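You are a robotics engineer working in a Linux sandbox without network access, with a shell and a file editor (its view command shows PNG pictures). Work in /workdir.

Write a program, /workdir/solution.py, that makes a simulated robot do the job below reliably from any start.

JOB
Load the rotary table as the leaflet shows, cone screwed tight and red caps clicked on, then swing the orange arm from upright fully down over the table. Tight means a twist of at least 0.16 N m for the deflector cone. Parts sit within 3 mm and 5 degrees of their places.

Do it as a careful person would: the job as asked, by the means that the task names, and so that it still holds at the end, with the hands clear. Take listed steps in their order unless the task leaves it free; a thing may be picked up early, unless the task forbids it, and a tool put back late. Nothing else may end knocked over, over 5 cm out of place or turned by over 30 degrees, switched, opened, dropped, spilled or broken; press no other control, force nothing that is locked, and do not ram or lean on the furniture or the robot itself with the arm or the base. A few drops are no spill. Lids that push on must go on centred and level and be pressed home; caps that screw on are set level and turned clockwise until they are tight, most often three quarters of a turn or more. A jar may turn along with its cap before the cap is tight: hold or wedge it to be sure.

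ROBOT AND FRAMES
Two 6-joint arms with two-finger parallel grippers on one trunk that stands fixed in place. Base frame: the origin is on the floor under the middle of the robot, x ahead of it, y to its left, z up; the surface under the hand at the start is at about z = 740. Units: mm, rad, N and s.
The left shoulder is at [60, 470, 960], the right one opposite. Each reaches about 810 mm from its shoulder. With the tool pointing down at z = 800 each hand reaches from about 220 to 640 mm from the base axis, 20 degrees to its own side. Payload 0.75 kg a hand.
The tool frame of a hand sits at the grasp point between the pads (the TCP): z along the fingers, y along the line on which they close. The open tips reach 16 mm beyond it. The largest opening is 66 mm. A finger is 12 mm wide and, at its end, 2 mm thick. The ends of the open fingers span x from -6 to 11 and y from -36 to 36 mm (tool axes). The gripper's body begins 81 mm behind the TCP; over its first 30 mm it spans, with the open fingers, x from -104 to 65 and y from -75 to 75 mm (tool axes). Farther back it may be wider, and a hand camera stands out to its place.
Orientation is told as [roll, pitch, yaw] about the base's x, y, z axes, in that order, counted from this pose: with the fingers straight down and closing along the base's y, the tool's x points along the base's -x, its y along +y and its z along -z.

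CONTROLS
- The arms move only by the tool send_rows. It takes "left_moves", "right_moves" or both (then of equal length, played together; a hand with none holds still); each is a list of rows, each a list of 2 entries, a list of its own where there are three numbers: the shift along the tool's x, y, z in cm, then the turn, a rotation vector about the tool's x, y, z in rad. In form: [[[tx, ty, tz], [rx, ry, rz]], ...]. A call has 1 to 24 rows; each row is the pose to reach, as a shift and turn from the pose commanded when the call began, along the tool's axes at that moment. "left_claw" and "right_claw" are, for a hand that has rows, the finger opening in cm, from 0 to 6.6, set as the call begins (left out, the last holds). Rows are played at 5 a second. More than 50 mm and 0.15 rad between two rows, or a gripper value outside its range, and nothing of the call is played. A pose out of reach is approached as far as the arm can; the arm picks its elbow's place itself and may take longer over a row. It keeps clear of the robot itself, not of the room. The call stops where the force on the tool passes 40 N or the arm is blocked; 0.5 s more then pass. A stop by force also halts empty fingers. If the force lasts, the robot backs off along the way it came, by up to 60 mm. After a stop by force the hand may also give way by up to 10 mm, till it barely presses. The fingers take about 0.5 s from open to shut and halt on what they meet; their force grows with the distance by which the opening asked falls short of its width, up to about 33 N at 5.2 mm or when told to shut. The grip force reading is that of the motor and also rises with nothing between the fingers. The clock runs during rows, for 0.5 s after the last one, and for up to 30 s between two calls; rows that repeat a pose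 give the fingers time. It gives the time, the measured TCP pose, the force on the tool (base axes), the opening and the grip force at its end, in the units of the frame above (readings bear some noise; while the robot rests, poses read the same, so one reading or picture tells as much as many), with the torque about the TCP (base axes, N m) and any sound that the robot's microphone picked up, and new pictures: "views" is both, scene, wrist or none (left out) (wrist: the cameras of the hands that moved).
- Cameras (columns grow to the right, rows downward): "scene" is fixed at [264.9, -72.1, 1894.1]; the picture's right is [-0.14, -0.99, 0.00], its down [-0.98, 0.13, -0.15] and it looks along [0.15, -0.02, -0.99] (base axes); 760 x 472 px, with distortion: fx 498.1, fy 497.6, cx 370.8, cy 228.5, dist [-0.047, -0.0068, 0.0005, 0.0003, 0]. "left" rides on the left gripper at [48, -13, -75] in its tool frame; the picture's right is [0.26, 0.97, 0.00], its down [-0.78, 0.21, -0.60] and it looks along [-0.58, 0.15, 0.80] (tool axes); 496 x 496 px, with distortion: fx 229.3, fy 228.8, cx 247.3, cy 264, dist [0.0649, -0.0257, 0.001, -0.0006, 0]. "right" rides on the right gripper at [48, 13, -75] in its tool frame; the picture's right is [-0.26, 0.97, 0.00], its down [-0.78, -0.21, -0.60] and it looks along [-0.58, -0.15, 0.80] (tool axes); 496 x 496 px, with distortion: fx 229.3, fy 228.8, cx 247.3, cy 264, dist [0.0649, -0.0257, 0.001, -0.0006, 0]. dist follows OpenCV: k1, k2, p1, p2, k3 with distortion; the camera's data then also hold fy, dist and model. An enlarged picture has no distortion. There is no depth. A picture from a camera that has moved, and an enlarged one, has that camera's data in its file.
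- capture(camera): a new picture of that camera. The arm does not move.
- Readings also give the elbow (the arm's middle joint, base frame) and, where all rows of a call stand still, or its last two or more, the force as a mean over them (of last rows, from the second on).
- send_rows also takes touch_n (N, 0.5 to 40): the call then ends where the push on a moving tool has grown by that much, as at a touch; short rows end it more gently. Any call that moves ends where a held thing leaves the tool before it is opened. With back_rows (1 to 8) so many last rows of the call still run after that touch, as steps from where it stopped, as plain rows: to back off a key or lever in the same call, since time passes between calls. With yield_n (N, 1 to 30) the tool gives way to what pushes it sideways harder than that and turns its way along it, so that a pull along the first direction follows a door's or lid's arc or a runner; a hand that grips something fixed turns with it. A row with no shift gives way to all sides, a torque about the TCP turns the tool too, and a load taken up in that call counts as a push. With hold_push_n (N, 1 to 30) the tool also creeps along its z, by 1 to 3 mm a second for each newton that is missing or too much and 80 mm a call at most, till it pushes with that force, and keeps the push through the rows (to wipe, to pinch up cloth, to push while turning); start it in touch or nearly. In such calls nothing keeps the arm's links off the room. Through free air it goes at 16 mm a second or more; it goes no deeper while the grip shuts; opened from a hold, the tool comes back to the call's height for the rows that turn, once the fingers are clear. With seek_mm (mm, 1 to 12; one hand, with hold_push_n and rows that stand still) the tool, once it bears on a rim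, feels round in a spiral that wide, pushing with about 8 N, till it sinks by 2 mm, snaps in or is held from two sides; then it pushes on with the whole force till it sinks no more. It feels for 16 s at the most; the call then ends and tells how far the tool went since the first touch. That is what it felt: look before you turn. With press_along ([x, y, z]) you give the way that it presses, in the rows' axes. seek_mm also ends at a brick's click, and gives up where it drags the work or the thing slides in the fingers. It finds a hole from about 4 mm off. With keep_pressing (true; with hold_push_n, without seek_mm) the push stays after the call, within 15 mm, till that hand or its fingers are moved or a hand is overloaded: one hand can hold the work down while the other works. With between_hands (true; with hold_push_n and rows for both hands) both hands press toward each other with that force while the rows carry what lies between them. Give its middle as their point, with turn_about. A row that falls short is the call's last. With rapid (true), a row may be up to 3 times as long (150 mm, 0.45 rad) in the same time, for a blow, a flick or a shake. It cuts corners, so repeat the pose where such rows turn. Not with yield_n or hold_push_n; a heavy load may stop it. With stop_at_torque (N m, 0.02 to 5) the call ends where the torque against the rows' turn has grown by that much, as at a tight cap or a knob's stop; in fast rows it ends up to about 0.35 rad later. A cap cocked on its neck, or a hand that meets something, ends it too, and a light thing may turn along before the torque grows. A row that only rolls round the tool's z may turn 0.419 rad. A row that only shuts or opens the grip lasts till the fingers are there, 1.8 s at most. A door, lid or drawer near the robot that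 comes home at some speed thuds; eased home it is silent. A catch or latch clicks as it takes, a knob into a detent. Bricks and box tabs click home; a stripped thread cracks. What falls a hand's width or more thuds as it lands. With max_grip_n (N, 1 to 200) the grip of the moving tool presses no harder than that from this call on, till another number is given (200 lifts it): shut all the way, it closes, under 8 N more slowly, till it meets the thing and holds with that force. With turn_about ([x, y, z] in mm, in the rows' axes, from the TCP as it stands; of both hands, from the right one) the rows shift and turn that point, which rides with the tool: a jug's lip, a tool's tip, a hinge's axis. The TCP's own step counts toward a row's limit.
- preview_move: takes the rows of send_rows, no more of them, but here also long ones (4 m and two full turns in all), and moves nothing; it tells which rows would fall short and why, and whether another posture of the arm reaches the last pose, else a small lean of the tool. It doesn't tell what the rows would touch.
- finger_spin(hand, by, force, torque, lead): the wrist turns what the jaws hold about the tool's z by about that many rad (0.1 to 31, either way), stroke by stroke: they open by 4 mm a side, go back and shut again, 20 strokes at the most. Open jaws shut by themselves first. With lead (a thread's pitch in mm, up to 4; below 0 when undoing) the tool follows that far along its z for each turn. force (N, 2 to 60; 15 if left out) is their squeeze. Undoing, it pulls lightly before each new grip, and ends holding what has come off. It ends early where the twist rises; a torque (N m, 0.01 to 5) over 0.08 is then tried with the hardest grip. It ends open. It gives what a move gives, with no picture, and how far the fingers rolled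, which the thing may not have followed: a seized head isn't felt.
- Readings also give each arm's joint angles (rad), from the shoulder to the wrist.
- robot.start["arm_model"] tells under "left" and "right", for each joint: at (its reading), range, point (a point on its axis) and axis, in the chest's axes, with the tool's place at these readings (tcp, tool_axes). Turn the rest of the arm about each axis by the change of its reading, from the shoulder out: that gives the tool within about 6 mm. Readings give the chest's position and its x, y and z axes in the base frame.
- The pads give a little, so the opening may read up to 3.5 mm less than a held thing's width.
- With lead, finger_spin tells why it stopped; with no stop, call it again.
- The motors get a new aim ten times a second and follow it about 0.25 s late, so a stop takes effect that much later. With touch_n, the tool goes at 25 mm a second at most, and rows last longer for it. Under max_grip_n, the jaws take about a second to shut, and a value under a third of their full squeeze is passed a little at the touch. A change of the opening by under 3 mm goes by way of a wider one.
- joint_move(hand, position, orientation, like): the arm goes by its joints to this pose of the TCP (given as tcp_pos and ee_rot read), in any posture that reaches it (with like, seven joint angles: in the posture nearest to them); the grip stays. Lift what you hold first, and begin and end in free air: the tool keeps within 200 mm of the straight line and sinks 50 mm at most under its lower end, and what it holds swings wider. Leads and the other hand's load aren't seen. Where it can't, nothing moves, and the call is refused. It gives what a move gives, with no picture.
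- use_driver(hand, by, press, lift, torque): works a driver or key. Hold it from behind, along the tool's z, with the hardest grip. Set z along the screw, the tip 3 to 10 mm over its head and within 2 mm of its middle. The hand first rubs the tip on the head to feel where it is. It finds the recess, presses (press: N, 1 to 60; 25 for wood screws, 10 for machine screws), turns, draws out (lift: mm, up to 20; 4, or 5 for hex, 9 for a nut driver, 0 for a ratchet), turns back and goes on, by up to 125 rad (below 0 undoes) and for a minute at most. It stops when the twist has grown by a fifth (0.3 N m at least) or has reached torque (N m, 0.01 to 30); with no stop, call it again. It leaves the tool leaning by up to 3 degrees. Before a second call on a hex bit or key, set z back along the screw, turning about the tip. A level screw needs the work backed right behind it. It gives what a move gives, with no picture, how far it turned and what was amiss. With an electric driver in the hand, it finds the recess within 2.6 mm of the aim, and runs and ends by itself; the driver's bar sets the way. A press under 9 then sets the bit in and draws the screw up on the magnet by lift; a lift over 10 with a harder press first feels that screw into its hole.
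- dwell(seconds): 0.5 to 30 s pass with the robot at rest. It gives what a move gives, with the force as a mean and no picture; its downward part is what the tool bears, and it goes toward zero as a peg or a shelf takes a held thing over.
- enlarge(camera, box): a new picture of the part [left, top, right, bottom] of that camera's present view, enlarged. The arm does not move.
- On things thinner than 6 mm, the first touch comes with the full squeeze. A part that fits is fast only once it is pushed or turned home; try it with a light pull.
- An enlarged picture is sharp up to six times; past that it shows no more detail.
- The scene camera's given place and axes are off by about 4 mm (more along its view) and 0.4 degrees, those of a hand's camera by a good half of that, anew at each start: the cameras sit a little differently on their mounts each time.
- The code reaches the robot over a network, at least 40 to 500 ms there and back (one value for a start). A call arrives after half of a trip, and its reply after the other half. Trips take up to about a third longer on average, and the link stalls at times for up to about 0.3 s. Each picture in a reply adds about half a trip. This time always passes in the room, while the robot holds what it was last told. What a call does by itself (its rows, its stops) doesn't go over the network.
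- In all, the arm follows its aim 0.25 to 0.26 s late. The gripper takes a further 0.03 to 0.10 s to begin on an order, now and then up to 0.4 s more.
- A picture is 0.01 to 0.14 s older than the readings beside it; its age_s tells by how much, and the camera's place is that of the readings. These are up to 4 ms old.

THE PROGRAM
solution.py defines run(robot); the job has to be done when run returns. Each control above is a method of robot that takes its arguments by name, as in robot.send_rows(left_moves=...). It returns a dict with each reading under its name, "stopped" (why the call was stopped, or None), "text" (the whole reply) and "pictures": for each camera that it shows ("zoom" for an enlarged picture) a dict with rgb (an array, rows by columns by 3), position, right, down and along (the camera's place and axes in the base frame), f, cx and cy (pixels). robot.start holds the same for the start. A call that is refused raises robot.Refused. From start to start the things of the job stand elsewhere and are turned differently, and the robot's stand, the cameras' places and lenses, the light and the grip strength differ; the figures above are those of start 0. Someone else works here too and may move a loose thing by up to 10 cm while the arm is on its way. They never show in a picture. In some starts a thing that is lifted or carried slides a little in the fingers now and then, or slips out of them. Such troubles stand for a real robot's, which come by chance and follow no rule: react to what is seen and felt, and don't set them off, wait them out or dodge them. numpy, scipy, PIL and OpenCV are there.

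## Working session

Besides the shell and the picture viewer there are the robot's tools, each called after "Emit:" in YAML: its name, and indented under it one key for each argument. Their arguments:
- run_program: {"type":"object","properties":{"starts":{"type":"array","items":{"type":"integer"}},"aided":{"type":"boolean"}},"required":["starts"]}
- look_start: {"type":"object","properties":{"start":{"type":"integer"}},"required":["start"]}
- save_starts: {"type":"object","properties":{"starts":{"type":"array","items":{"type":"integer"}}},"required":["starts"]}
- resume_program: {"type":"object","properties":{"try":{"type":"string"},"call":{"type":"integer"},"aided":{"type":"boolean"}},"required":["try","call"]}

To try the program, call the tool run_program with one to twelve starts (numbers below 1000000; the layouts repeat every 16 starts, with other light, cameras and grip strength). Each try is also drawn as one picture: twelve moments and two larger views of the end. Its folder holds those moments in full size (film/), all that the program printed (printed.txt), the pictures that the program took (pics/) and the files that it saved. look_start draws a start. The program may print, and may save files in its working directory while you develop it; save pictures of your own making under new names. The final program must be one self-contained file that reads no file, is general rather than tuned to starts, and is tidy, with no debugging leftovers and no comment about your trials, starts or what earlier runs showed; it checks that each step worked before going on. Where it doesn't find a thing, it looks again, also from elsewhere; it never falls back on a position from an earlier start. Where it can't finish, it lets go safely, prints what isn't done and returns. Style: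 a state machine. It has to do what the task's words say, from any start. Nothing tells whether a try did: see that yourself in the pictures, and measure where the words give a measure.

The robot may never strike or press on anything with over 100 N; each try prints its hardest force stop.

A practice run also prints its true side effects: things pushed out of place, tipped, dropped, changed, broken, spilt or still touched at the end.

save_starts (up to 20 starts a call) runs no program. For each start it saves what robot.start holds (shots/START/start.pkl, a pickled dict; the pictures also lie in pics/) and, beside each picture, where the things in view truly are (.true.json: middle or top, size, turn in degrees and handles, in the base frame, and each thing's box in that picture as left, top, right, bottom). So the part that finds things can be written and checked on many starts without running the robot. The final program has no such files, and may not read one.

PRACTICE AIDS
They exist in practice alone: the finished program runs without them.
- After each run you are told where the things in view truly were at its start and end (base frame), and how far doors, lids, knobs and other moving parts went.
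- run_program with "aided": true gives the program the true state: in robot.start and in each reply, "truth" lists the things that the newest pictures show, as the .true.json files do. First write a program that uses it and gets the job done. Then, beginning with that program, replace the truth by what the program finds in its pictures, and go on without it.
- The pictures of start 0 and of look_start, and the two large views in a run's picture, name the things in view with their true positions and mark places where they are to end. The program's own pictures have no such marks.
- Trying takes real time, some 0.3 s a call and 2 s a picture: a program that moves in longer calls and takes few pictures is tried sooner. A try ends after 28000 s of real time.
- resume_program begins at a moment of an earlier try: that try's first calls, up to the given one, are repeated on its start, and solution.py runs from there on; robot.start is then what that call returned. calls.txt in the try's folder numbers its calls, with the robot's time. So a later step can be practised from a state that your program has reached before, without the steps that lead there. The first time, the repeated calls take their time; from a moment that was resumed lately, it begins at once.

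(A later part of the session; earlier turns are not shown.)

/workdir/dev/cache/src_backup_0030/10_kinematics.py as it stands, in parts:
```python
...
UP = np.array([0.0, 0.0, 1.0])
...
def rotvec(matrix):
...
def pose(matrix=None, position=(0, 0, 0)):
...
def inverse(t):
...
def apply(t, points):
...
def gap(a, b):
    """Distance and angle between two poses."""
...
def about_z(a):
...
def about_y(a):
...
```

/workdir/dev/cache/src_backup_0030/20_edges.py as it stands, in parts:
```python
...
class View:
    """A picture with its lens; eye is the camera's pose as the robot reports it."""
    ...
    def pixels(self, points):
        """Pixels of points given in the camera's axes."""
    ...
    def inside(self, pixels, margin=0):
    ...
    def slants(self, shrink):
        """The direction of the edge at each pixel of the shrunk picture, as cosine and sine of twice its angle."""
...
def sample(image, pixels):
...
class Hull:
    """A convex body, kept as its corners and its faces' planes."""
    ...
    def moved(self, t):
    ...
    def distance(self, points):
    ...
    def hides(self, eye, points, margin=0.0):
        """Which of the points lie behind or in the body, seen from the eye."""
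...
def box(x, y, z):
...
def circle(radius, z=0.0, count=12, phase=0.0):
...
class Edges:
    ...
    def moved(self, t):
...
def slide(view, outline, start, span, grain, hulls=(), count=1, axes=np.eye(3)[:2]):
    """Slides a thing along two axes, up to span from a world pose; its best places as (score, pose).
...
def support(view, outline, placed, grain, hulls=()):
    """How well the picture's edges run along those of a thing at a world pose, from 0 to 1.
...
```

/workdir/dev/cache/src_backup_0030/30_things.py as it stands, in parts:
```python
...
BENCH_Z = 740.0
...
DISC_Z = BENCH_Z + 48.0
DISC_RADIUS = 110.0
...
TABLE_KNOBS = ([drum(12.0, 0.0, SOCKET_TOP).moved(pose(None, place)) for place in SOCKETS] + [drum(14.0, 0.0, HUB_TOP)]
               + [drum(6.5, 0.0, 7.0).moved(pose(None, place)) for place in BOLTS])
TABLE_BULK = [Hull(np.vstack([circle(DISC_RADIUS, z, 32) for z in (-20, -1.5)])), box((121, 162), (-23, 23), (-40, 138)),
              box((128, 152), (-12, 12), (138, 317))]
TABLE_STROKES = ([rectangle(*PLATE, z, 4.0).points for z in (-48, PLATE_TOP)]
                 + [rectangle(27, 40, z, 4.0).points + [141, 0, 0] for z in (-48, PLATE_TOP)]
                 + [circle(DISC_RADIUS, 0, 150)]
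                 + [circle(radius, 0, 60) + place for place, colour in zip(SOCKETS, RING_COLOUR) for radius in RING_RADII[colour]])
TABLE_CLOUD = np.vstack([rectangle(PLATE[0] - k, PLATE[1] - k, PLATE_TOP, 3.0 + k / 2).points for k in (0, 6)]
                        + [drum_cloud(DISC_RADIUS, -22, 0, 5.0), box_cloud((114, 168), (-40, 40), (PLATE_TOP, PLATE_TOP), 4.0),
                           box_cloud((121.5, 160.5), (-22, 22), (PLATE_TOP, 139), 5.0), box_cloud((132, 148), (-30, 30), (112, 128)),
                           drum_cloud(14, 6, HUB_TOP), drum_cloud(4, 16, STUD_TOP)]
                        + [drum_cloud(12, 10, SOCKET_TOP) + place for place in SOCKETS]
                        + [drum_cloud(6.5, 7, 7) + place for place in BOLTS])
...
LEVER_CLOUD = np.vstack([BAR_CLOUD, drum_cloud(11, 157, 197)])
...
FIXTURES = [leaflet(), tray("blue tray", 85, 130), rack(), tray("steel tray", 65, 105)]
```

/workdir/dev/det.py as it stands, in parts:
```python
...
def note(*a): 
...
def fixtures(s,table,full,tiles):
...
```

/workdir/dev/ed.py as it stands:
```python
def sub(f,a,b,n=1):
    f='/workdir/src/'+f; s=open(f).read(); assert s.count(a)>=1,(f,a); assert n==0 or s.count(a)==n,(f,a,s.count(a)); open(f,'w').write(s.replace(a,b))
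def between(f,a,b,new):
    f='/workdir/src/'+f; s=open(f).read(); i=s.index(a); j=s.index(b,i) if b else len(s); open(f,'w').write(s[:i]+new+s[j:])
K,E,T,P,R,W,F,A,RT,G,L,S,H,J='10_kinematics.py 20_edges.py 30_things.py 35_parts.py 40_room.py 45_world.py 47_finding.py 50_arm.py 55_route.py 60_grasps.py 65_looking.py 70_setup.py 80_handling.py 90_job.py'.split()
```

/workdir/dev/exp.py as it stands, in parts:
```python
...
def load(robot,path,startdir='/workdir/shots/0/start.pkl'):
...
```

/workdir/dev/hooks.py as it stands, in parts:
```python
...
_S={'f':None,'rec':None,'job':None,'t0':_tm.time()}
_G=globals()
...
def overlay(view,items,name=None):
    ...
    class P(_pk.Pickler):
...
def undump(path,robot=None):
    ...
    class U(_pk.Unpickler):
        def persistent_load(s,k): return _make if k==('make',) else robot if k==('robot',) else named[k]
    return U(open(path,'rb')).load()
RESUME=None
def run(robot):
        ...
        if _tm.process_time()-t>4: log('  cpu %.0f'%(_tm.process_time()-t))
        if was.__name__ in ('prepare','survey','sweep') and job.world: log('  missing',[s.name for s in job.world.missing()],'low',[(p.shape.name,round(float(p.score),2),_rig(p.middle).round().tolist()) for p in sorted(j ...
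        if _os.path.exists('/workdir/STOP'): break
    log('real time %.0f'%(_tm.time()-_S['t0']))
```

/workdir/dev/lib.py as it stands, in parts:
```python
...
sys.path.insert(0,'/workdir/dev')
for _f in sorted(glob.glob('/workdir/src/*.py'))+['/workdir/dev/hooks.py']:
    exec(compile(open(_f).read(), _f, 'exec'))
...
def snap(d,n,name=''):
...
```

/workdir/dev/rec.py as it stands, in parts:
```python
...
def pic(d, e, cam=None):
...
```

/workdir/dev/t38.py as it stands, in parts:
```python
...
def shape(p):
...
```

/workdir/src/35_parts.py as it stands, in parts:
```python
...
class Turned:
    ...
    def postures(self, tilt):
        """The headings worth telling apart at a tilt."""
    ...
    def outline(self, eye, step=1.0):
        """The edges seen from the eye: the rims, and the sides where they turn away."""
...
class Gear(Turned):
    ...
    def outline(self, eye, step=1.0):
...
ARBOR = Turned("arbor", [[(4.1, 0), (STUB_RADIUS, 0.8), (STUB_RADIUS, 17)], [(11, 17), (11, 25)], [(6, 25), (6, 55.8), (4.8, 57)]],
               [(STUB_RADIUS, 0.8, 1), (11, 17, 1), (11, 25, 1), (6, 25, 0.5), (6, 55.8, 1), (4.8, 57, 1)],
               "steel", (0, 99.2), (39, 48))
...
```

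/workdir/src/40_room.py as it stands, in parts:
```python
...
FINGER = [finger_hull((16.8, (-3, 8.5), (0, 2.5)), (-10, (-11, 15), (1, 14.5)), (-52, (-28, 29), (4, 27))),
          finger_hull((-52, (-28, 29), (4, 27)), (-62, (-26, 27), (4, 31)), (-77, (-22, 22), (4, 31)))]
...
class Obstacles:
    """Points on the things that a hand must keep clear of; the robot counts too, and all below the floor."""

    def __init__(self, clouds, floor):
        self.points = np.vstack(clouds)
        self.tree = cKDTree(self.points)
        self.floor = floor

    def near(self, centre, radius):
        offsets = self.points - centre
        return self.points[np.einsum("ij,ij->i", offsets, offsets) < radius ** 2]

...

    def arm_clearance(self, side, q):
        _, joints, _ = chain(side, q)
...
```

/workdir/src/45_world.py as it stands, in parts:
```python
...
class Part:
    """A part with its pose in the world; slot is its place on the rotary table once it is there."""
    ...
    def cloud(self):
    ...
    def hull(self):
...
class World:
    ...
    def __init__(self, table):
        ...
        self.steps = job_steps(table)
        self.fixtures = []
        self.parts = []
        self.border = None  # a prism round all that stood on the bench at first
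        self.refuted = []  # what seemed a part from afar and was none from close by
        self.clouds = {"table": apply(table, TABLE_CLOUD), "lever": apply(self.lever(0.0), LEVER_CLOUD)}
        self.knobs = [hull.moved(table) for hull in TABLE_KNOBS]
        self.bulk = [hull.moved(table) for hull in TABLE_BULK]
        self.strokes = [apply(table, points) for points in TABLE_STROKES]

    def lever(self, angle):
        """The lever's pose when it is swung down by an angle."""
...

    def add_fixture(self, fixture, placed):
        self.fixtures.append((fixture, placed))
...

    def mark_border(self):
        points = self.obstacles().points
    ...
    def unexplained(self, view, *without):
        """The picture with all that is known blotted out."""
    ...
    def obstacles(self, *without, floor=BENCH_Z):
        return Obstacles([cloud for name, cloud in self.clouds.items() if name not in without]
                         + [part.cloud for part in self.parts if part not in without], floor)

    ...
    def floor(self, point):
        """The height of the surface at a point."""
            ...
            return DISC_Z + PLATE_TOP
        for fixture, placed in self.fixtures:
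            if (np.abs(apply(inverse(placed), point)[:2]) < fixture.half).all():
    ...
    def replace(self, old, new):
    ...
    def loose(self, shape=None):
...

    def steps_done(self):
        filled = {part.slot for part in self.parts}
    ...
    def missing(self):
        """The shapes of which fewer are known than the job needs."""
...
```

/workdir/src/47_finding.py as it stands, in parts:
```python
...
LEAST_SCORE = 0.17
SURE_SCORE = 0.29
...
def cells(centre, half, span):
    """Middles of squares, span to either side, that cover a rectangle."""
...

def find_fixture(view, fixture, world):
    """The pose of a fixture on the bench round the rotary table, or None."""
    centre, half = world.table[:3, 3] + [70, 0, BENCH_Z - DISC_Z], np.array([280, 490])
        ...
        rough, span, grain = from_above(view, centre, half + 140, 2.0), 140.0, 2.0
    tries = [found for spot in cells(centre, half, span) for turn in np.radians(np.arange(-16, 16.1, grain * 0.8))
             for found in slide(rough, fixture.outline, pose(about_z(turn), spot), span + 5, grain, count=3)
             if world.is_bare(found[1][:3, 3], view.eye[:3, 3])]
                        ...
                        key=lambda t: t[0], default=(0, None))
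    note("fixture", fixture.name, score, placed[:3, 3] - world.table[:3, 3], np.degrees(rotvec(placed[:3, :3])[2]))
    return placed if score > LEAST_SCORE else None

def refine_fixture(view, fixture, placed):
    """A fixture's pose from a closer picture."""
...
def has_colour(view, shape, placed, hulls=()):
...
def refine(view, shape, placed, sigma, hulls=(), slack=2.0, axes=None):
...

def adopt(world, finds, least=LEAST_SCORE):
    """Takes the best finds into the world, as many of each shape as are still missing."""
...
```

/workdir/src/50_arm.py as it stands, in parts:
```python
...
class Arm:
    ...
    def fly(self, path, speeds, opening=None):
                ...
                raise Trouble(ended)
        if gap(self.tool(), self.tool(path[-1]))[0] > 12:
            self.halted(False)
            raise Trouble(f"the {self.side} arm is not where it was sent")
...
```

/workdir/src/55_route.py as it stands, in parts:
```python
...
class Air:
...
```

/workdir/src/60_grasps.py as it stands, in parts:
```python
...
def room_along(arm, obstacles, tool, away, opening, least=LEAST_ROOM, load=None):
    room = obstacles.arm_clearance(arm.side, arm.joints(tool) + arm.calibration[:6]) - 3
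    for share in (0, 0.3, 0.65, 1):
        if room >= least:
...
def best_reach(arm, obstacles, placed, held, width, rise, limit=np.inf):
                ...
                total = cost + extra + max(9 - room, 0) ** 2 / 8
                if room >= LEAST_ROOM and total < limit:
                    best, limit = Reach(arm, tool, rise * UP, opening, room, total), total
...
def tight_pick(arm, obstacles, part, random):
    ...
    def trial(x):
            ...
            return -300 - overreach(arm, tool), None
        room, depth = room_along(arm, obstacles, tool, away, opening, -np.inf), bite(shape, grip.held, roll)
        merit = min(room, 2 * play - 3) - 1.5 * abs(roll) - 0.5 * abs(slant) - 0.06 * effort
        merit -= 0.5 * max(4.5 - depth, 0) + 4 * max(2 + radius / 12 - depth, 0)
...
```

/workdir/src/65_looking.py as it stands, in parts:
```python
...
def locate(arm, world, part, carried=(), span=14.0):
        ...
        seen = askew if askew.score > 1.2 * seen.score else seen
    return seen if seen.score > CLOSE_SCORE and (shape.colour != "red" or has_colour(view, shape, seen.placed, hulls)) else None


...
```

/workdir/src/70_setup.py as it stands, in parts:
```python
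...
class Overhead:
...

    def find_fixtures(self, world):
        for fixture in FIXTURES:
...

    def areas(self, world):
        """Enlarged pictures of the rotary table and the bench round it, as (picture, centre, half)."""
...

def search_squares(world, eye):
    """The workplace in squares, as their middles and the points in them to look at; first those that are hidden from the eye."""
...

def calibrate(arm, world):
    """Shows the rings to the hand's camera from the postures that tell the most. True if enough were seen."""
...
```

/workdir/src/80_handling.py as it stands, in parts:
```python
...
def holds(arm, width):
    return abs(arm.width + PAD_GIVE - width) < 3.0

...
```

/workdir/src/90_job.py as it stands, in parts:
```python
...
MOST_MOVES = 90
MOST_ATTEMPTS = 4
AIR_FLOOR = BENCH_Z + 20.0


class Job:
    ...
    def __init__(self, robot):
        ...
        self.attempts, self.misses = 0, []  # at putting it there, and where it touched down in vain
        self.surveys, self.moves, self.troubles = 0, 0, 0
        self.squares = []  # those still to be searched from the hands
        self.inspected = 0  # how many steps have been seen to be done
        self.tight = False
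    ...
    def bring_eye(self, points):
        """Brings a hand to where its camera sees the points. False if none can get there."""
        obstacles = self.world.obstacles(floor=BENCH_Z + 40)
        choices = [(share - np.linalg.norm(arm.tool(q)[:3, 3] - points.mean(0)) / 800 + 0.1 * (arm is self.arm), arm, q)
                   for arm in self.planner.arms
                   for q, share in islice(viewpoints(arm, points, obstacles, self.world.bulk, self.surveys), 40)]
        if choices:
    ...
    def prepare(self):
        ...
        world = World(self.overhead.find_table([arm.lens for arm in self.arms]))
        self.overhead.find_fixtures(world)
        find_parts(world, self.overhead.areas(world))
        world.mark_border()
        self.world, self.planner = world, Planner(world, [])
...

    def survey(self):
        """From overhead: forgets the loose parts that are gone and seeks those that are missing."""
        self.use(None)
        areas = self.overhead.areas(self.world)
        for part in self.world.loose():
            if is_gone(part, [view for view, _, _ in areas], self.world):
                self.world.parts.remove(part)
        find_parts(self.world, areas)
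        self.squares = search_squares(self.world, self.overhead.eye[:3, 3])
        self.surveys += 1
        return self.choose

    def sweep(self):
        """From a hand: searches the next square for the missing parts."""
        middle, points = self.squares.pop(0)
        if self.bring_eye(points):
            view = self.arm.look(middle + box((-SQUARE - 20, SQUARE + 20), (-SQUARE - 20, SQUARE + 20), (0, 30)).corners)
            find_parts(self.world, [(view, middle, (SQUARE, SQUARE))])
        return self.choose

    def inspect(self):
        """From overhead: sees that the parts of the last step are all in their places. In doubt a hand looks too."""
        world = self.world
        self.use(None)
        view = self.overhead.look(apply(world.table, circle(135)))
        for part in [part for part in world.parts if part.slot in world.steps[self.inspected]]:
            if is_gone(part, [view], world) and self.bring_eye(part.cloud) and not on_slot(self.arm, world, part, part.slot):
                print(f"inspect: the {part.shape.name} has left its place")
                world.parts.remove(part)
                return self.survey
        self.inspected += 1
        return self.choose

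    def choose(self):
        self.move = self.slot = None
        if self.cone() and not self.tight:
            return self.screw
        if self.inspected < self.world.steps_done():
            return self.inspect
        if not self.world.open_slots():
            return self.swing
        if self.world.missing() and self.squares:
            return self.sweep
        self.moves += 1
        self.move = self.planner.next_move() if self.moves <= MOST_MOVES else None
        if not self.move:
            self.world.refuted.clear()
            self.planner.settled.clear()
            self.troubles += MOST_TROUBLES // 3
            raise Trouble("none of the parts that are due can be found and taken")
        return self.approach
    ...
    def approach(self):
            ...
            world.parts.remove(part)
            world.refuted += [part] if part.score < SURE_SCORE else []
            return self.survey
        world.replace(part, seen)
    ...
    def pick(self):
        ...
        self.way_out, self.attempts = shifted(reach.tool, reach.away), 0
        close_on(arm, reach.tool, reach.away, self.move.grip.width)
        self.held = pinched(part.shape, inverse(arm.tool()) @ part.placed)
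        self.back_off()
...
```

```bash
cd /workdir; rm -rf dev/cache/src_backup_0800; cp -r src dev/cache/src_backup_0800; cd dev; python3 - <<'EOF'
from ed import *
# A: the space between the fingers
sub(R,'''    def arm_clearance(self, side, q):''','''    def jaw_room(self, tool, opening, width):
        """The distance from the nearest obstacle of the space that the fingers sweep as they shut to a width."""
        x, y, z = apply(inverse(tool), self.near(tool[:3, 3], 80)).T
        swept = Hull(np.vstack([FINGER[0].corners + [0, span / 2, 0] for span in (width, opening)]))
        return swept.distance(np.c_[x, np.abs(y), z]).min(initial=40.0)

    def arm_clearance(self, side, q):''')
sub(R,'''    """Points on the things that a hand must keep clear of; the robot counts too, and all below the floor."""

    def __init__(self, clouds, floor):
        self.points = np.vstack(clouds)
        self.tree = cKDTree(self.points)
        self.floor = floor
''','''    """Points on the things that a hand must keep clear of; the robot counts too, and all below the floor.

    blocked are tool poses at which a hand has met something that is not among the points.
    """

    def __init__(self, clouds, floor, blocked=()):
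        self.points = np.vstack(clouds)
        self.tree = cKDTree(self.points)
        self.floor, self.blocked = floor, blocked
''')
sub(G,'''    room = obstacles.arm_clearance(arm.side, arm.joints(tool) + arm.calibration[:6]) - 3
''','''    room = min([obstacles.arm_clearance(arm.side, arm.joints(tool) + arm.calibration[:6]) - 3]
               + [np.dot(gap(tool, blocked), (1, 30)) - 10 for blocked in obstacles.blocked])
''')
sub(G,'''                if room >= LEAST_ROOM and total < limit:''','''                if total < limit and room >= LEAST_ROOM and obstacles.jaw_room(tool, opening, width) >= LEAST_ROOM:''')
sub(G,'''        room, depth = room_along(arm, obstacles, tool, away, opening, -np.inf), bite(shape, grip.held, roll)
''','''        room = min(room_along(arm, obstacles, tool, away, opening, -np.inf), 2 * obstacles.jaw_room(tool, opening, grip.width))
        depth = bite(shape, grip.held, roll)
''')
sub(H,'''- width) < 3.0''','''- width) < 2.2''')
sub(W,'''for part in self.parts if part not in without], floor)''','''for part in self.parts if part not in without], floor, self.blocked)''')
# C: fixtures can be found anew
sub(W,'''        self.fixtures = []
        self.parts = []
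        self.border = None  # a prism round all that stood on the bench at first
        self.refuted = []  # what seemed a part from afar and was none from close by
        self.clouds = {"table": apply(table, TABLE_CLOUD), "lever": apply(self.lever(0.0), LEVER_CLOUD)}
        self.knobs = [hull.moved(table) for hull in TABLE_KNOBS]
        self.bulk = [hull.moved(table) for hull in TABLE_BULK]
        self.strokes = [apply(table, points) for points in TABLE_STROKES]
''','''        self.parts = []
        self.border = None  # a prism round all that stood on the bench at first
        self.refuted = []  # what seemed a part from afar and was none from close by
        self.blocked = []  # the tool poses at which a pick has failed
        self.clouds = {"table": apply(table, TABLE_CLOUD), "lever": apply(self.lever(0.0), LEVER_CLOUD)}
        self.forget_fixtures()
''')
sub(W,'''    def add_fixture(self, fixture, placed):''','''    def forget_fixtures(self):
        self.fixtures = []
        self.knobs = [hull.moved(self.table) for hull in TABLE_KNOBS]
        self.bulk = [hull.moved(self.table) for hull in TABLE_BULK]
        self.strokes = [apply(self.table, points) for points in TABLE_STROKES]

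    def add_fixture(self, fixture, placed):''')
# settle before judging a flight
sub(A,'''        if gap(self.tool(), self.tool(path[-1]))[0] > 12:
            self.halted(False)''','''        if gap(self.tool(), self.tool(path[-1]))[0] > 7:
            self.send([self.command] * 3)
        if gap(self.tool(), self.tool(path[-1]))[0] > 12:
            self.halted(False)''')
EOF
sed -n 1,58p ../src/10_kinematics.py
export OMP_NUM_THREADS=1 OPENBLAS_NUM_THREADS=1; cat > t42.py <<'EOF'
from lib import *
d='/workdir/runs/026_start29'; R=rec.load(d)
def areas_at(n0,job):
    job.link.robot.n=n0; return job.overhead.areas(job.world)
job=snap(d,294,'choose'); w=job.world; w.blocked=[]
print([(e[0],e[1]) for e in R[:20]],[(e[0],e[1]) for e in R[283:296]])
old=areas_at(7,job); new=areas_at(284,job)
ims=[]
for (v,c,h),(o,_,_) in zip(new,old):
    u=w.unexplained(v)
    a,b=(np.linalg.norm(x.slants(1),axis=-1) for x in (v,o))
    nov=np.clip(a-cv2.dilate(b,np.ones((3,3)))-0.15,0,None)*u.free
    scale=v.focal[0]/np.linalg.norm(c-v.eye[:3,3])
    s=cv2.GaussianBlur(nov,(0,0),12*scale)
    print(c.round(),'px/mm %.2f'%scale,s.max(),np.median(v.rgb-o.rgb))
    im=v.rgb[:,:,::-1].copy()*0.7; im[...,1]+=nov*500; im[u.free==0]*=0.6
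    ims.append(np.clip(im,0,255).astype(np.uint8))
cv2.imwrite('/tmp/a.jpg',np.vstack([np.hstack([ims[0],ims[5]]),np.hstack([ims[6],ims[9]])]))
for f,p in w.fixtures: print(f.name,[support(v,f.outline,p,2.0) for v,_,_ in new],[support(v,f.outline,p,2.0) for v,_,_ in old])
EOF
python3 t42.py
```

```text
# ---------------------------------------------------------------- poses

DOWN = np.diag([-1.0, 1.0, -1.0])  # tool axes with the fingers straight down
UP = np.array([0.0, 0.0, 1.0])


def rot(vector):
    return Rotation.from_rotvec(np.asarray(vector, float)).as_matrix()


def rotvec(matrix):
    return Rotation.from_matrix(matrix).as_rotvec()


def pose(matrix=None, position=(0, 0, 0)):
    out = np.eye(4)
    if matrix is not None:
        out[:3, :3] = matrix
    out[:3, 3] = position
    return out


def inverse(t):
    return pose(t[:3, :3].T, -t[:3, :3].T @ t[:3, 3])


def apply(t, points):
    return np.asarray(points, float) @ t[:3, :3].T + t[:3, 3]


def shifted(t, shift):
    return pose(t[:3, :3], t[:3, 3] + shift)


def unit(v):
    v = np.asarray(v, float)
    return v / np.maximum(np.linalg.norm(v, axis=-1, keepdims=True), 1e-12)


def turn_between(a, b):
    """The shortest turn that takes direction a to direction b."""
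    a, b = unit(a), unit(b)
    axis = np.cross(a, b)
    if np.linalg.norm(axis) < 1e-9:
        return np.eye(3) if a @ b > 0 else rot(np.pi * unit(np.cross(a, [0.6, 0.7, 0.3])))
    return rot(unit(axis) * np.arctan2(np.linalg.norm(axis), a @ b))


def blend(a, b, share):
    turn = rot(share * rotvec(b[:3, :3] @ a[:3, :3].T))
    return pose(turn @ a[:3, :3], a[:3, 3] + share * (b[:3, 3] - a[:3, 3]))


def gap(a, b):
    """Distance and angle between two poses."""
    cosine = (np.trace(a[:3, :3].T @ b[:3, :3]) - 1) / 2
    return np.linalg.norm(a[:3, 3] - b[:3, 3]), np.arccos(np.clip(cosine, -1, 1))

[(0, 'start'), (1, 'joint_move'), (2, 'joint_move'), (3, 'capture'), (4, 'enlarge'), (5, 'enlarge'), (6, 'enlarge'), (7, 'enlarge'), (8, 'enlarge'), (9, 'enlarge'), (10, 'enlarge'), (11, 'enlarge'), (12, 'enlarge'), (13, 'enlarge'), (14, 'enlarge'), (15, 'enlarge'), (16, 'enlarge'), (17, 'enlarge'), (18, 'send_rows'), (19, 'enlarge')] [(283, 'enlarge'), (284, 'send_rows'), (285, 'enlarge'), (286, 'enlarge'), (287, 'enlarge'), (288, 'enlarge'), (289, 'enlarge'), (290, 'enlarge'), (291, 'enlarge'), (292, 'enlarge'), (293, 'enlarge'), (294, 'enlarge'), (295, 'send_rows')]
[ 463. -121.  788.] px/mm 1.90 0.12175854 0.0
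[ 333. -481.  740.] px/mm 1.04 0.0897899 0.0
[ 333. -121.  740.] px/mm 1.03 0.12513056 0.0
[333. 239. 740.] px/mm 0.98 0.13205498 0.0
[ 513. -481.  740.] px/mm 1.06 0.002187562 0.0
[ 513. -121.  740.] px/mm 1.06 0.14140336 0.0
[513. 239. 740.] px/mm 1.00 0.1308358 0.0
[ 693. -481.  740.] px/mm 1.08 0.00021172782 0.0
[ 693. -121.  740.] px/mm 1.08 0.11192328 0.0
[693. 239. 740.] px/mm 1.01 0.13076013 0.0
leaflet [None, None, None, None, None, np.float64(0.3828381159965489), None, None, np.float64(0.39398961019939716), np.float64(0.47868588914753446)] [None, None, None, None, None, np.float64(0.382092906232775), None, None, np.float64(0.3940416277434171), np.float64(0.4786982072320673)]
blue tray [None, np.float64(0.30999008811840173), np.float64(0.23446815011918645), None, np.float64(0.28983786899119696), np.float64(0.28816088604528206), None, np.float64(0.19478235486955567), np.float64(0.20820130821087013), None] [None, np.float64(0.3071771147542131), np.float64(0.23201972643806212), None, np.float64(0.28952136503795534), np.float64(0.2831269395090305), None, np.float64(0.19437841372789216), np.float64(0.2057664655331949), None]
rack [None, None, np.float64(0.5922696921673288), np.float64(0.6104110015334964), None, None, np.float64(0.6096997578959538), None, None, np.float64(0.5548542557214573)] [None, None, np.float64(0.5943566028399494), np.float64(0.6124057783228544), None, None, np.float64(0.6119404847280427), None, None, np.float64(0.5568837057742291)]
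steel tray [None, None, np.float64(0.020840779056989004), np.float64(-0.007984181682763084), None, np.float64(0.01627639860104682), np.float64(0.032729797626556895), None, None, np.float64(0.025270089177102873)] [None, None, np.float64(0.3450753469907976), np.float64(0.399393334032802), None, np.float64(0.4266611698611803), np.float64(0.45301076799339685), None, None, np.float64(0.46750253553727833)]
```

View /tmp/a.jpg

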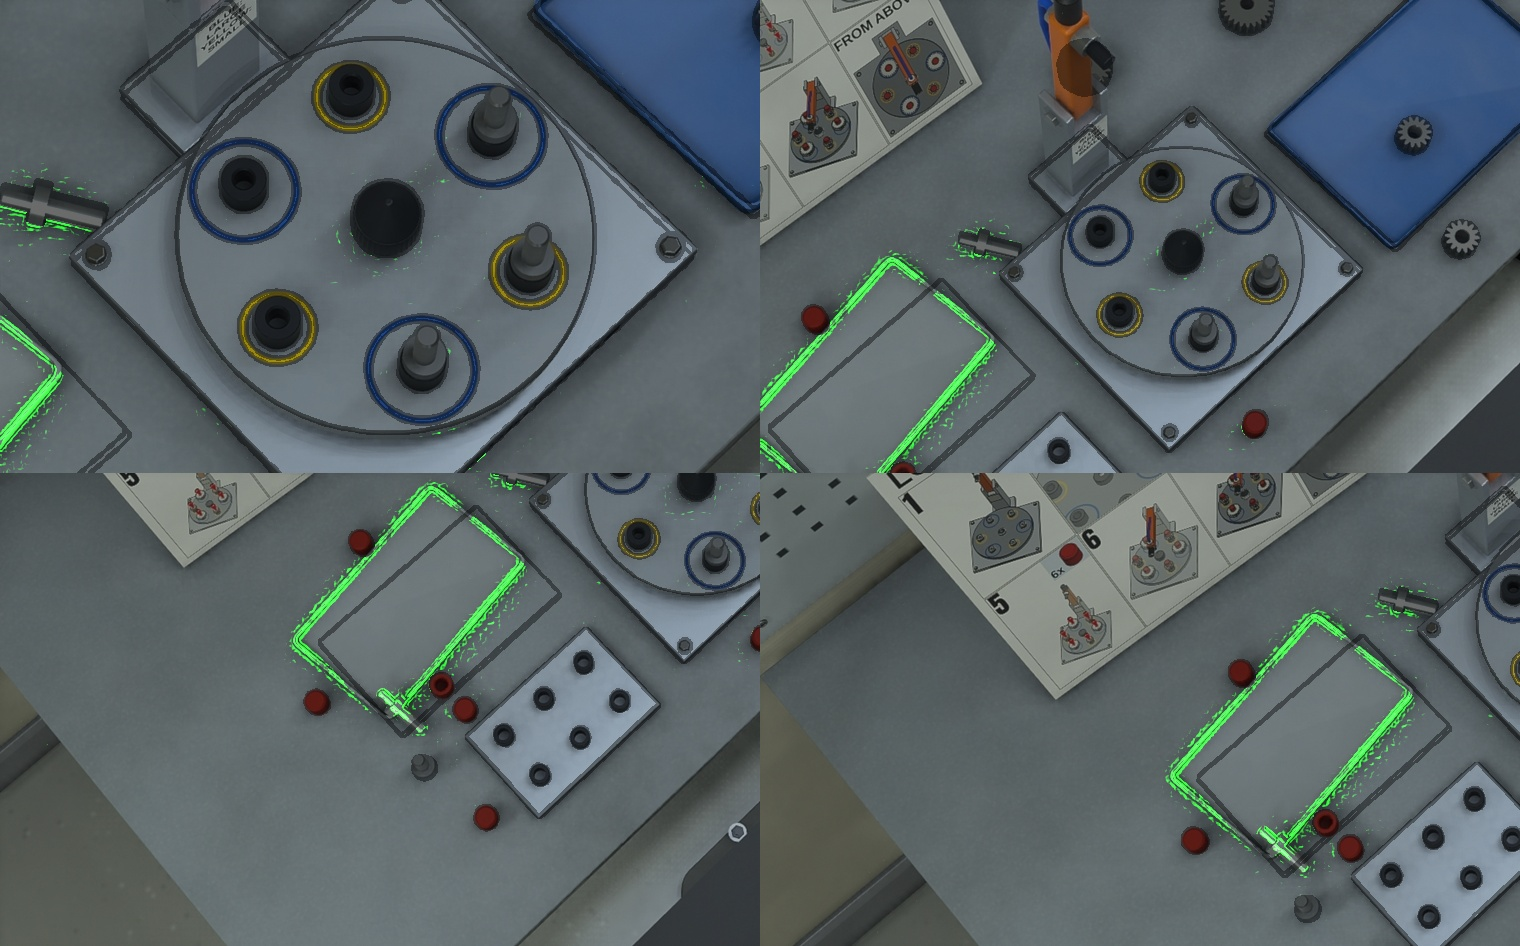

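```bash
cd /workdir/dev; grep -n "fixtures" ../src/* ../dev/plan.py ../dev/det.py; python3 - <<'EOF'
from ed import *
sub(W,'''        self.forget_fixtures()
''','''        self.set_fixtures({})
''')
between(W,'    def forget_fixtures(self):','    def mark_border(self):','''    def set_fixtures(self, fixtures):
        """Takes in the poses of the fixtures. knobs and bulk are the small and large things that block the view."""
        self.fixtures = fixtures
        self.knobs = [hull.moved(self.table) for hull in TABLE_KNOBS]
        self.bulk = [hull.moved(self.table) for hull in TABLE_BULK]
        self.strokes = [apply(self.table, points) for points in TABLE_STROKES]
        for fixture, placed in fixtures.items():
            self.clouds[fixture.name] = apply(placed, fixture.cloud)
            self.knobs += [hull.moved(placed) for hull in fixture.knobs]
            self.bulk += [hull.moved(placed) for hull in fixture.bulk]
            self.strokes += [apply(placed, points) for points in fixture.strokes]

''')
sub(W,'for fixture, placed in self.fixtures:','for fixture, placed in self.fixtures.items():')
sub(F,'''def find_fixture(view, fixture, world):
    """The pose of a fixture on the bench round the rotary table, or None."""''','''def find_fixture(view, fixture, world, most_turn):
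    """The pose of a fixture on the bench round the rotary table, turned by up to so many degrees; or None."""''')
sub(F,'''    tries = [found for spot in cells(centre, half, span) for turn in np.radians(np.arange(-16, 16.1, grain * 0.8))
''','''    turns = np.radians(np.arange(-most_turn, most_turn + 0.1, grain * 0.8))
    tries = [found for spot in cells(centre, half, span) for turn in turns
''')
sub(F,'''    note("fixture", fixture.name, score, placed[:3, 3] - world.table[:3, 3], np.degrees(rotvec(placed[:3, :3])[2]))
''','''    note("fixture", fixture.name, score, placed is not None and (placed[:3, 3] - world.table[:3, 3], np.degrees(rotvec(placed[:3, :3])[2])))
''')
between(S,'    def find_fixtures(self, world):','    def areas(self, world):','''    def find_fixtures(self, world, most_turn):
        """Seeks the fixtures that are not known."""
        whole = self.link.picture("scene")
        whole.eye = self.eye
        for fixture in [fixture for fixture in FIXTURES if fixture not in world.fixtures]:
            placed = find_fixture(whole, fixture, world, most_turn)
            if placed is None:
                bench = self.look(apply(world.table, box((-250, 400), (-600, 600), (-48, 0)).corners))
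                placed = find_fixture(bench, fixture, world, most_turn)
            if placed is not None and not fixture.bulk:
                placed = refine_fixture(self.look(apply(placed, fixture.cloud * 1.3)), fixture, placed)
            if placed is not None:
                world.set_fixtures({**world.fixtures, fixture: placed})

''')
between(S,'def search_squares(world, eye):','def calibrate(arm, world):','''def search_squares(world, eye, everywhere=False):
    """The squares of the workplace that are hidden from the eye, then the others if told, as their middles and points to look at."""
    centre, squares = world.table[:3, 3], []
    for middle in cells(apply(world.table, [50, 0, BENCH_Z - DISC_Z]), (270, 540), SQUARE):
        points = np.array([point + 10 * UP for point in cells(middle, (SQUARE, SQUARE), 6.0) if world.floor(point) < DISC_Z])
        points = points[np.all([hull.distance(points) > 8 for hull in world.bulk], axis=0)] if len(points) else points
        if len(points) > 10:
            hidden = np.any([hull.hides(eye, points) for hull in world.bulk], axis=0)
            squares.append((hidden.sum() - np.linalg.norm(middle - centre) / 1000, middle, points[hidden] if hidden.sum() > 4 else points))
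    squares += [(0, middle, middle + circle(40, 10)) for middle in cells(centre, (DISC_RADIUS, DISC_RADIUS), SQUARE - 5)]
    return [square[1:] for square in sorted(squares, key=lambda square: -square[0]) if everywhere or square[0] > 0]


''')
sub(F,'''def adopt(world, finds, least=LEAST_SCORE):''','''def search_askew(view, world, shape, spot):
    """All that looks like a part near a spot, whichever way it lies and whatever it is propped up on."""
    view = world.unexplained(view)
    step = max(1.2, 1.5 * np.linalg.norm(spot - view.eye[:3, 3]) / view.focal[0])
    hulls = view.fingers + [hull.moved(inverse(view.eye)) for hull in world.bulk]
    tilts = np.linspace(0, np.pi, len(shape.postures(1.0)) // 2 + 1)
    starts = [pose(about_z(heading) @ about_y(tilt) @ about_z(phase), spot + rise * UP) @ pose(None, -shape.middle)
              for tilt in tilts for heading in shape.postures(tilt) for phase in shape.phases for rise in (0, 28)]
    hits = [hit for start in starts for hit in slide(view, lambda e: shape.outline(e, step), start, 35.0, 1.2, axes=view.eye[:3, :2].T)]
    found = []
    for _, placed in sorted(hits, key=lambda hit: -hit[0])[:30]:
        for slack in (3.5, 2.0):
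            part = refine(view, shape, placed, [12, 12, 12, 0.2, 0.2, 0.2], hulls, slack)
            placed, part.view = part.placed, view
        sunk = world.floor(part.middle) - part.cloud[:, 2].min()
        if -60 < sunk < 4 + DISC_Z - world.floor(part.middle) * 0 - DISC_Z and has_colour(view, shape, placed, hulls):
            found.append(part)
    return found


def novelties(world, areas, earlier):
    """The spots where the pictures show edges that the earlier ones did not, and that no known thing accounts for."""
    found, spots = [], []
    for (view, centre, half), (old, _, _) in zip(areas, earlier):
        now, before = (np.linalg.norm(picture.slants(1), axis=-1) for picture in (view, old))
        fresh = np.maximum(now - cv2.dilate(before, np.ones((3, 3))) - 0.15, 0) * world.unexplained(view).free
        fresh = cv2.GaussianBlur(fresh, (0, 0), 12 * view.focal[0] / np.linalg.norm(centre - view.eye[:3, 3]))
        grid = np.array([[*spot[:2], world.floor(spot) + 15] for spot in cells(centre, half, 5.0)])
        found += zip(sample(fresh, view.pixels(apply(inverse(view.eye), grid))[None])[0], grid)
    for amount, spot in sorted(found, key=lambda item: -item[0]):
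        if amount > 0.015 and len(spots) < 4 and all(np.linalg.norm(spot - other) > 50 for other in spots):
            note("novelty", amount, spot - world.table[:3, 3])
            spots.append(spot)
    return spots


def adopt(world, finds, least=LEAST_SCORE):''')
sub(F,'''        sunk = world.floor(part.middle) - part.cloud[:, 2].min()
        if -60 < sunk < 4 + DISC_Z - world.floor(part.middle) * 0 - DISC_Z and has_colour(view, shape, placed, hulls):
''','''        if BENCH_Z - 4 < part.cloud[:, 2].min() < world.floor(part.middle) + 65 and has_colour(view, shape, placed, hulls):
''')
# job
sub(J,'''MOST_ATTEMPTS = 4
''','''MOST_ATTEMPTS = 4
MOST_SECONDS = 6000
''')
sub(J,'''        self.surveys, self.moves, self.troubles = 0, 0, 0
        self.squares = []  # those still to be searched from the hands
''','''        self.looks, self.moves, self.troubles = 0, 0, 0
        self.first_areas = []  # the overhead pictures of the workplace before anything was touched
        self.spots, self.squares = [], []  # those still to be searched from the hands
        self.stuck = False  # whether all has been done that can be with the parts that are known
''')
sub(J,'''        obstacles = self.world.obstacles(floor=BENCH_Z + 40)
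''','''        obstacles = self.world.obstacles(floor=BENCH_Z + 40)
        self.looks += 1
''')
sub(J,'self.world.bulk, self.surveys), 40)]','self.world.bulk, self.looks), 40)]')
sub(J,'''        self.overhead.find_fixtures(world)
        find_parts(world, self.overhead.areas(world))
''','''        self.overhead.find_fixtures(world, 16)
        self.first_areas = self.overhead.areas(world)
        find_parts(world, self.first_areas)
''')
between(J,'    def survey(self):','    def sweep(self):','''    def survey(self):
        """From overhead: forgets the things that are gone from their places and seeks those that are missing."""
        world = self.world
        self.use(None)
        areas = self.overhead.areas(world)
        views = [view for view, _, _ in areas]
        unmoved = {fixture: placed for fixture, placed in world.fixtures.items()
                   if any((support(view, fixture.outline, placed, 2.0) or 0) > LEAST_SCORE for view in views)}
        if len(unmoved) < len(world.fixtures):
            world.set_fixtures(unmoved)
            self.overhead.find_fixtures(world, 32)
        for part in world.loose():
            if is_gone(part, views, world):
                world.parts.remove(part)
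        find_parts(world, areas)
        self.spots = novelties(world, areas, self.first_areas)
        self.squares, self.stuck = search_squares(world, self.overhead.eye[:3, 3], self.stuck), False
        return self.choose

    def verify(self):
        """From a hand: looks again at a find that is in doubt."""
        world = self.world
        part = world.doubtful()[0]
        seen = self.bring_eye(part.cloud) and locate(self.arm, world, part)
        if seen:
            world.replace(part, seen)
        else:
            world.parts.remove(part)
            world.refuted.append(part)
        return self.choose

    def hunt(self):
        """From a hand: seeks the missing parts, however they lie, at the next spot that has changed."""
        world, spot = self.world, self.spots.pop(0)
        if self.bring_eye(spot + circle(22)):
            view = self.arm.look(spot + box((-55, 55), (-55, 55), (-15, 45)).corners)
            adopt(world, [part for shape in world.missing() for part in search_askew(view, world, shape, spot)])
        return self.choose

''')
sub(J,'''        if self.world.missing() and self.squares:
            return self.sweep
''','''        if self.link.readings["time"] > MOST_SECONDS:
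            return self.give_up
        if self.world.doubtful():
            return self.verify
        if self.world.missing() and (self.spots or self.squares):
            return self.hunt if self.spots else self.sweep
''')
sub(J,'''            self.world.refuted.clear()
            self.planner.settled.clear()
            self.troubles += MOST_TROUBLES // 3
''','''            for notes in (self.world.refuted, self.world.blocked, self.planner.settled):
                notes.clear()
            self.stuck, self.troubles = True, self.troubles + MOST_TROUBLES // 3
''')
sub(J,'''            world.refuted += [part] if part.score < SURE_SCORE else []
''','')
sub(J,'''        close_on(arm, reach.tool, reach.away, self.move.grip.width)
''','''        self.world.blocked.append(reach.tool)  # until the part is seen to be held
        close_on(arm, reach.tool, reach.away, self.move.grip.width)
        self.world.blocked.pop()
''')
sub(J,'# until the part is seen to be held','# it stays there if the pick fails')
sub(W,'''    def steps_done(self):''','''    def doubtful(self):
        return [part for part in self.loose() if part.score < SURE_SCORE]

    def steps_done(self):''')
sub(L,'''    return seen if seen.score > CLOSE_SCORE and (shape.colour != "red" or has_colour(view, shape, seen.placed, hulls)) else None
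''','''    if seen.score > CLOSE_SCORE and (shape.colour != "red" or has_colour(view, shape, seen.placed, hulls)):
        return Part(shape, seen.placed, SURE_SCORE)
    return None
''')
EOF
grep -n "score" ../src/90_job.py ../src/60_grasps.py
```

```text
../src/45_world.py:57:    """The rotary table, the fixtures round it and the parts."""
../src/45_world.py:67:        self.forget_fixtures()
../src/45_world.py:73:    def forget_fixtures(self):
../src/45_world.py:74:        self.fixtures = []
../src/45_world.py:80:        self.fixtures.append((fixture, placed))
../src/45_world.py:115:        for fixture, placed in self.fixtures:
../src/70_setup.py:47:    def find_fixtures(self, world):
../src/90_job.py:92:        self.overhead.find_fixtures(world)
../dev/plan.py:5:    table,eye=pickle.load(open(glob.glob(f'/workdir/runs/01[23]_start{s}')[0]+'/bench.pkl','rb')); w=fixtures(s,table,None,None)
../dev/det.py:15:    for sh,T,c in [(p.shape,p.placed,(0,255,0)) for p in (world.parts if parts is None else parts)]+[(f,T,(0,255,255)) for f,T in world.fixtures]:
../dev/det.py:20:def fixtures(s,table,full,tiles):
../dev/det.py:29:    pickle.dump([T for f,T in w.fixtures],open(fn,'wb')); return w
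../dev/det.py:45:    table,full,tiles=loadscene(s); w=fixtures(s,table,full,tiles); t=time.time()
```

```bash
cd /workdir/dev; cat det.py plan.py; cat build.py; python3 - <<'EOF'
import re
s=open('det.py').read()
s=s.replace('for f,T in world.fixtures]','for f,T in world.fixtures.items()]').replace('[T for f,T in w.fixtures]','list(w.fixtures.values())')
s=re.sub(r'w\.add_fixture\((\w+),\s*(\w+)\)',r'w.set_fixtures({**w.fixtures,\1:\2})',s)
open('det.py','w').write(s)
s=open('hooks.py').read()
s=s.replace("""    return U(open(path,'rb')).load()""","""    job,name=U(open(path,'rb')).load(); w=job.world
    if w is not None and isinstance(w.fixtures,list):
        w.fixtures=dict(w.fixtures); w.blocked=[]; job.looks=0; job.spots=[]; job.stuck=False; job.first_areas=[]
    if w is not None:
        d=_os.path.dirname(_os.path.dirname(path)); d=_G.get('FIRST') or d; R=_rec.load(d); k=next(i for i,e in enumerate(R) if e[1]=='send_rows')
        job.first_areas=[(View(_rec.pic(d,e)),None,None) for e in R[max(k-10,0):k] if e[1]=='enlarge']
    return job,name""")
s=s.replace("if _os.path.exists('/workdir/STOP'): break","if _os.path.exists('/workdir/STOP') or _tm.time()-_S['t0']>LIMIT: print('dev limit'); break").replace("RESUME=None","RESUME=None; LIMIT=2400")
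s=s.replace("in ('prepare','survey','sweep')","in ('prepare','survey','sweep','hunt')")
open('hooks.py','w').write(s)
EOF
export OMP_NUM_THREADS=1 OPENBLAS_NUM_THREADS=1; cat > t43.py <<'EOF'
from lib import *
import time
d='/workdir/runs/026_start29'; R=rec.load(d)
job=snap(d,294,'choose'); w=job.world; T=w.table
job.link.robot.n=284; areas=job.overhead.areas(w)
keep={f:p for f,p in w.fixtures.items() if f.name!='steel tray'}; w.set_fixtures(keep)
t=time.time(); p=find_fixture(areas[6][0],FIXTURES[3],w,32); p=refine_fixture(areas[6][0],FIXTURES[3],p); w.set_fixtures({**keep,FIXTURES[3]:p}); print(time.time()-t)
spots=novelties(w,areas,job.first_areas)
a=job.arms[1]; ims=[]
for n in range(296,905):
    e=R[n]
    if e[1]=='enlarge' and e[2]['camera']=='left':
        job.link.readings=R[n-1][3]; eye=a.tool()@a.mount(); v=View(rec.pic(d,e)); P=apply(inverse(eye),spots[0])
        if P[2]>0 and v.inside(v.pixels(P),60) and len(ims)<4 and P[2]<330:
            job.link.robot.n=n-1; v=a.look(); t=time.time(); F=sorted(search_askew(v,w,ARBOR,spots[0]),key=lambda p:-p.score)
            print(n,P.round(),'%.0fs'%(time.time()-t),[(round(p.score,2),(p.middle-T[:3,3]).round(1),round(np.degrees(p.tilt))) for p in F[:3]])
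            ims.append(overlay(v,[(ARBOR.outline,inverse(v.eye)@F[0].placed,[],(0,255,0))]))
cv2.imwrite('/tmp/a.jpg',np.hstack(ims))
EOF
python3 t43.py
```

```text
import sys; sys.path.insert(0,'/workdir/dev')
from lib import *
import pickle,time,json,glob,os
VERB=bool(os.environ.get("V"))
def note(*a): 
    if VERB: print('  ',*a)
import lib; lib.note=note
def loadscene(s):
    d=glob.glob(f'/workdir/runs/01[23]_start{s}')[0]; R=rec.load(d); table,eye=pickle.load(open(d+'/bench.pkl','rb'))
    V=[View(rec.pic(d,e)) for e in R[3:]]
    for v in V: v.eye=eye
    return table,V[0],V[2:]
def drawall(v,world,parts=None):
    im=np.ascontiguousarray(v.rgb.astype(np.uint8)[:,:,::-1])
    for sh,T,c in [(p.shape,p.placed,(0,255,0)) for p in (world.parts if parts is None else parts)]+[(f,T,(0,255,255)) for f,T in world.fixtures]:
        P=inverse(v.eye)@T; e,px,n=in_picture(v,sh.outline(inverse(P)[:3,3]),P)
        for p in px[::2]: cv2.circle(im,(int(p[0]*16),int(p[1]*16)),6,c,-1,cv2.LINE_AA,4)
    return im
def best_tile(tiles,P): return min(tiles,key=lambda v:np.abs((v.pixels(apply(inverse(v.eye),P))-v.size/2)/v.size).max())
def fixtures(s,table,full,tiles):
    w=World(table); fn=f'/workdir/dev/cache/fix{s}.pkl'
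    if os.path.exists(fn):
        for f,T in zip(FIXTURES,pickle.load(open(fn,'rb'))): w.add_fixture(f,T)
        return w
    for f in FIXTURES:
        T=find_fixture(full,f,w)
        if not f.bulk: T=refine_fixture(best_tile(tiles,T[:3,3]),f,T)
        w.add_fixture(f,T)
    pickle.dump([T for f,T in w.fixtures],open(fn,'wb')); return w
def truth(s): return [(t['name'].replace('mask ',''),np.array(t['centre']),t['tilt']) for t in json.load(open(f'/workdir/shots/{s}/pics/000_scene.true.json'))['things']]
def compare(s,w):
    tr=truth(s); P=w.parts; off=np.zeros(3)
    for _ in range(2):
        d=[min([p.middle-c for p in P if p.shape.name==n]+[np.ones(3)*99],key=lambda d:np.linalg.norm(d-off)) for n,c,t in tr]; off=np.median(d,0)
    out=[];used=set()
    for n,c,t in tr:
        p=min([p for p in P if p.shape.name==n],key=lambda p:np.linalg.norm(p.middle-c-off),default=None)
        if p is None or np.linalg.norm(p.middle-c-off)>9 or abs(np.degrees(p.tilt)-t)>20: out.append(f'MISS {n} {c-w.table[:3,3]} {t}')
        else: used.add(id(p))
    for p in P:
        if id(p) not in used and p.shape not in (CAP,CONE): out.append(f'FALSE {p.shape.name} {p.middle-w.table[:3,3]} {np.degrees(p.tilt):.0f} {p.score:.2f}')
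    return off,out
if __name__=='__main__':
  for s in map(int,sys.argv[1:]):
    table,full,tiles=loadscene(s); w=fixtures(s,table,full,tiles); t=time.time()
    finds=find_parts(w,[(v,apply(table,[x,y,-48]),(90,180)) for v,(x,y) in zip(tiles,product((-130,50,230),(-360,0,360)))]); off,out=compare(s,w)
    rest=[p for p in finds if not any(overlap(p.view,p,o) for o in w.parts)]
    print('start',s,'t %.0f'%(time.time()-t),'off',off,'missing',[m.name for m in w.missing()],'low',[(p.shape.name,round(float(p.score),2)) for p in sorted(w.parts,key=lambda p:p.score)[:3]],'rest',[(p.shape.name,round(float(p.score),2)) for p in sorted(rest,key=lambda p:-p.score)[:3]],flush=True)
    for o in out: print('    ',o)
    ims=[cv2.resize(drawall(v,w),(760,472)) for v in tiles]; cv2.imwrite(f'/workdir/view/f{s}.png',np.vstack([np.hstack(ims[i:i+3][::-1]) for i in (6,3,0)]))
    pickle.dump([(p.shape.name,p.placed,p.score) for p in w.parts],open(f'/workdir/dev/cache/parts{s}.pkl','wb'))
from det import *
S={s.name:s for s in NEEDED}
class FL: pass
def mkworld(s):
    table,eye=pickle.load(open(glob.glob(f'/workdir/runs/01[23]_start{s}')[0]+'/bench.pkl','rb')); w=fixtures(s,table,None,None)
    w.parts=[Part(S[n],T,sc) for n,T,sc in pickle.load(open(f'/workdir/dev/cache/parts{s}.pkl','rb'))]
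    if s==14: w.parts.append(Part(SMALL_GEAR,table@pose(None,[205,-25,-48]),.5))
    w.mark_border(); link=FL(); link.readings=pickle.load(open('/workdir/shots/0/start.pkl','rb'))
    arms=[Arm(link,x) for x in ('right','left')]; arms[0].sightings=[1]
    return w,arms
def desc(g): return 'l%.2f'%np.arctan2(*(-g.held[[0,2],2]*[1,1])) 
if __name__=='__main__':
  for s in map(int,sys.argv[1:]):
    w,arms=mkworld(s); P=Planner(w,arms); out=[]; t0=time.time(); worst=0; at={a.side:PARK[a.side] for a in arms}
    for n in range(40):
        if not w.open_slots(): break
        t=time.time(); m=P.next_move(); worst=max(worst,time.time()-t)
        if m is None: out.append('STUCK %s'%[(p.shape.name,p.middle-w.table[:3,3]) for p in w.loose() if p.shape in [x.shape for x in w.open_slots()]]); break
        a=m.arm; a.sightings=[1]; direct=m.slot in w.open_slots(); fl=''
        for b in arms:
            if b is not a and at[b.side] is not PARK[b.side]:
                if plan_route(b,w.obstacles(floor=760),PARK[b.side],40,start=at[b.side]) is None: fl+='!park'
                at[b.side]=PARK[b.side]
        if plan_route(a,w.obstacles(floor=760),m.pick.hover,m.pick.opening,start=at[a.side]) is None: fl+='!to'
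        pl=P.best_place(a,m.part,m.grip.held,m.grip.width,[m.slot])[2]
        if plan_route(a,w.obstacles(m.part,floor=760),pl.hover,m.grip.width,m.part.shape.hull.moved(m.grip.held),start=m.pick.hover) is None: fl+='!carry'
        at[a.side]=pl.hover
        out.append('%s%s%s:%.1f%s%s'%(a.side[0].upper() if a.side=='left' else '',m.part.shape.name[:2],'' if direct else '~%s'%(m.slot.placed[:2,3]-w.table[:2,3]).round(),m.cost,(desc(m.grip) if m.cost>4 else '')+('' if m.grip in GRIPS[m.part.shape] else 'T%.1f'%m.pick.room),fl))
        if m.push:
            q=m.push.part; out[-1]='PUSH %s %s %s by %s merit %.1f %s'%(a.side,q.shape.name,(q.middle-w.table[:3,3])[:2].round(),m.push.shift[:2].round(),m.push.merit,fl); print(out[-1],flush=True)
            if plan_route(a,w.obstacles(m.part,floor=760),a.joints(shifted(m.push.tools[0],25*UP)),12,ARBOR.hull.moved(m.grip.held),start=m.pick.hover) is None: print('no route')
            w.replace(q,Part(q.shape,shifted(q.placed,m.push.shift)))
        w.parts.remove(m.part); w.parts.append(Part(m.part.shape,m.slot.placed)); w.parts[-1].slot=m.slot if direct else None
    print(s,w.table[:2,3].round(),'t %.0f worst %.1f'%(time.time()-t0,worst),' '.join(out),flush=True)
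"""python3 dev/build.py [dev|final]: writes solution.py from the source parts."""
import sys,glob,re,ast
mode=sys.argv[1]
src='\n\n'.join(open(f).read().strip('\n')+'\n' for f in sorted(glob.glob('/workdir/src/*.py')))
if mode=='final':
    tree=ast.parse(src); lines=src.split('\n'); drop=set()
    for n in ast.walk(tree):
        if isinstance(n,ast.Expr) and isinstance(n.value,ast.Call) and getattr(n.value.func,'id','')=='note': drop|=set(range(n.lineno-1,n.end_lineno))
    src='\n'.join(l for i,l in enumerate(lines) if i not in drop); ast.parse(src); assert 'note(' not in src
else:
    src+='\n\nimport sys; sys.path.insert(0,"/workdir/dev")\nexec(open("/workdir/dev/hooks.py").read())\n'
    if len(sys.argv)>2: src+=open(sys.argv[2]).read()
open('/workdir/solution.py','w').write(src); print(len(src.split('\n')),'lines')
  fixture steel tray 0.460577074927335 (array([113.79, 274.46, -47.92]), np.float64(8.329706391605072))
4.12744665145874
  novelty 0.08340175 [ 45.07 354.99 -29.  ]
  novelty 0.063718796 [185.07 194.95 -29.  ]
  novelty 0.06255737 [155.07 384.95 -29.  ]
  novelty 0.058574848 [ 55.07 244.99 -33.  ]
390 [116.   5. 254.] 6s []Traceback (most recent call last):
  File "/workdir/dev/t43.py", line 17, in <module>
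    ims.append(overlay(v,[(ARBOR.outline,inverse(v.eye)@F[0].placed,[],(0,255,0))]))
                                                        ~^^^
IndexError: list index out of range
```

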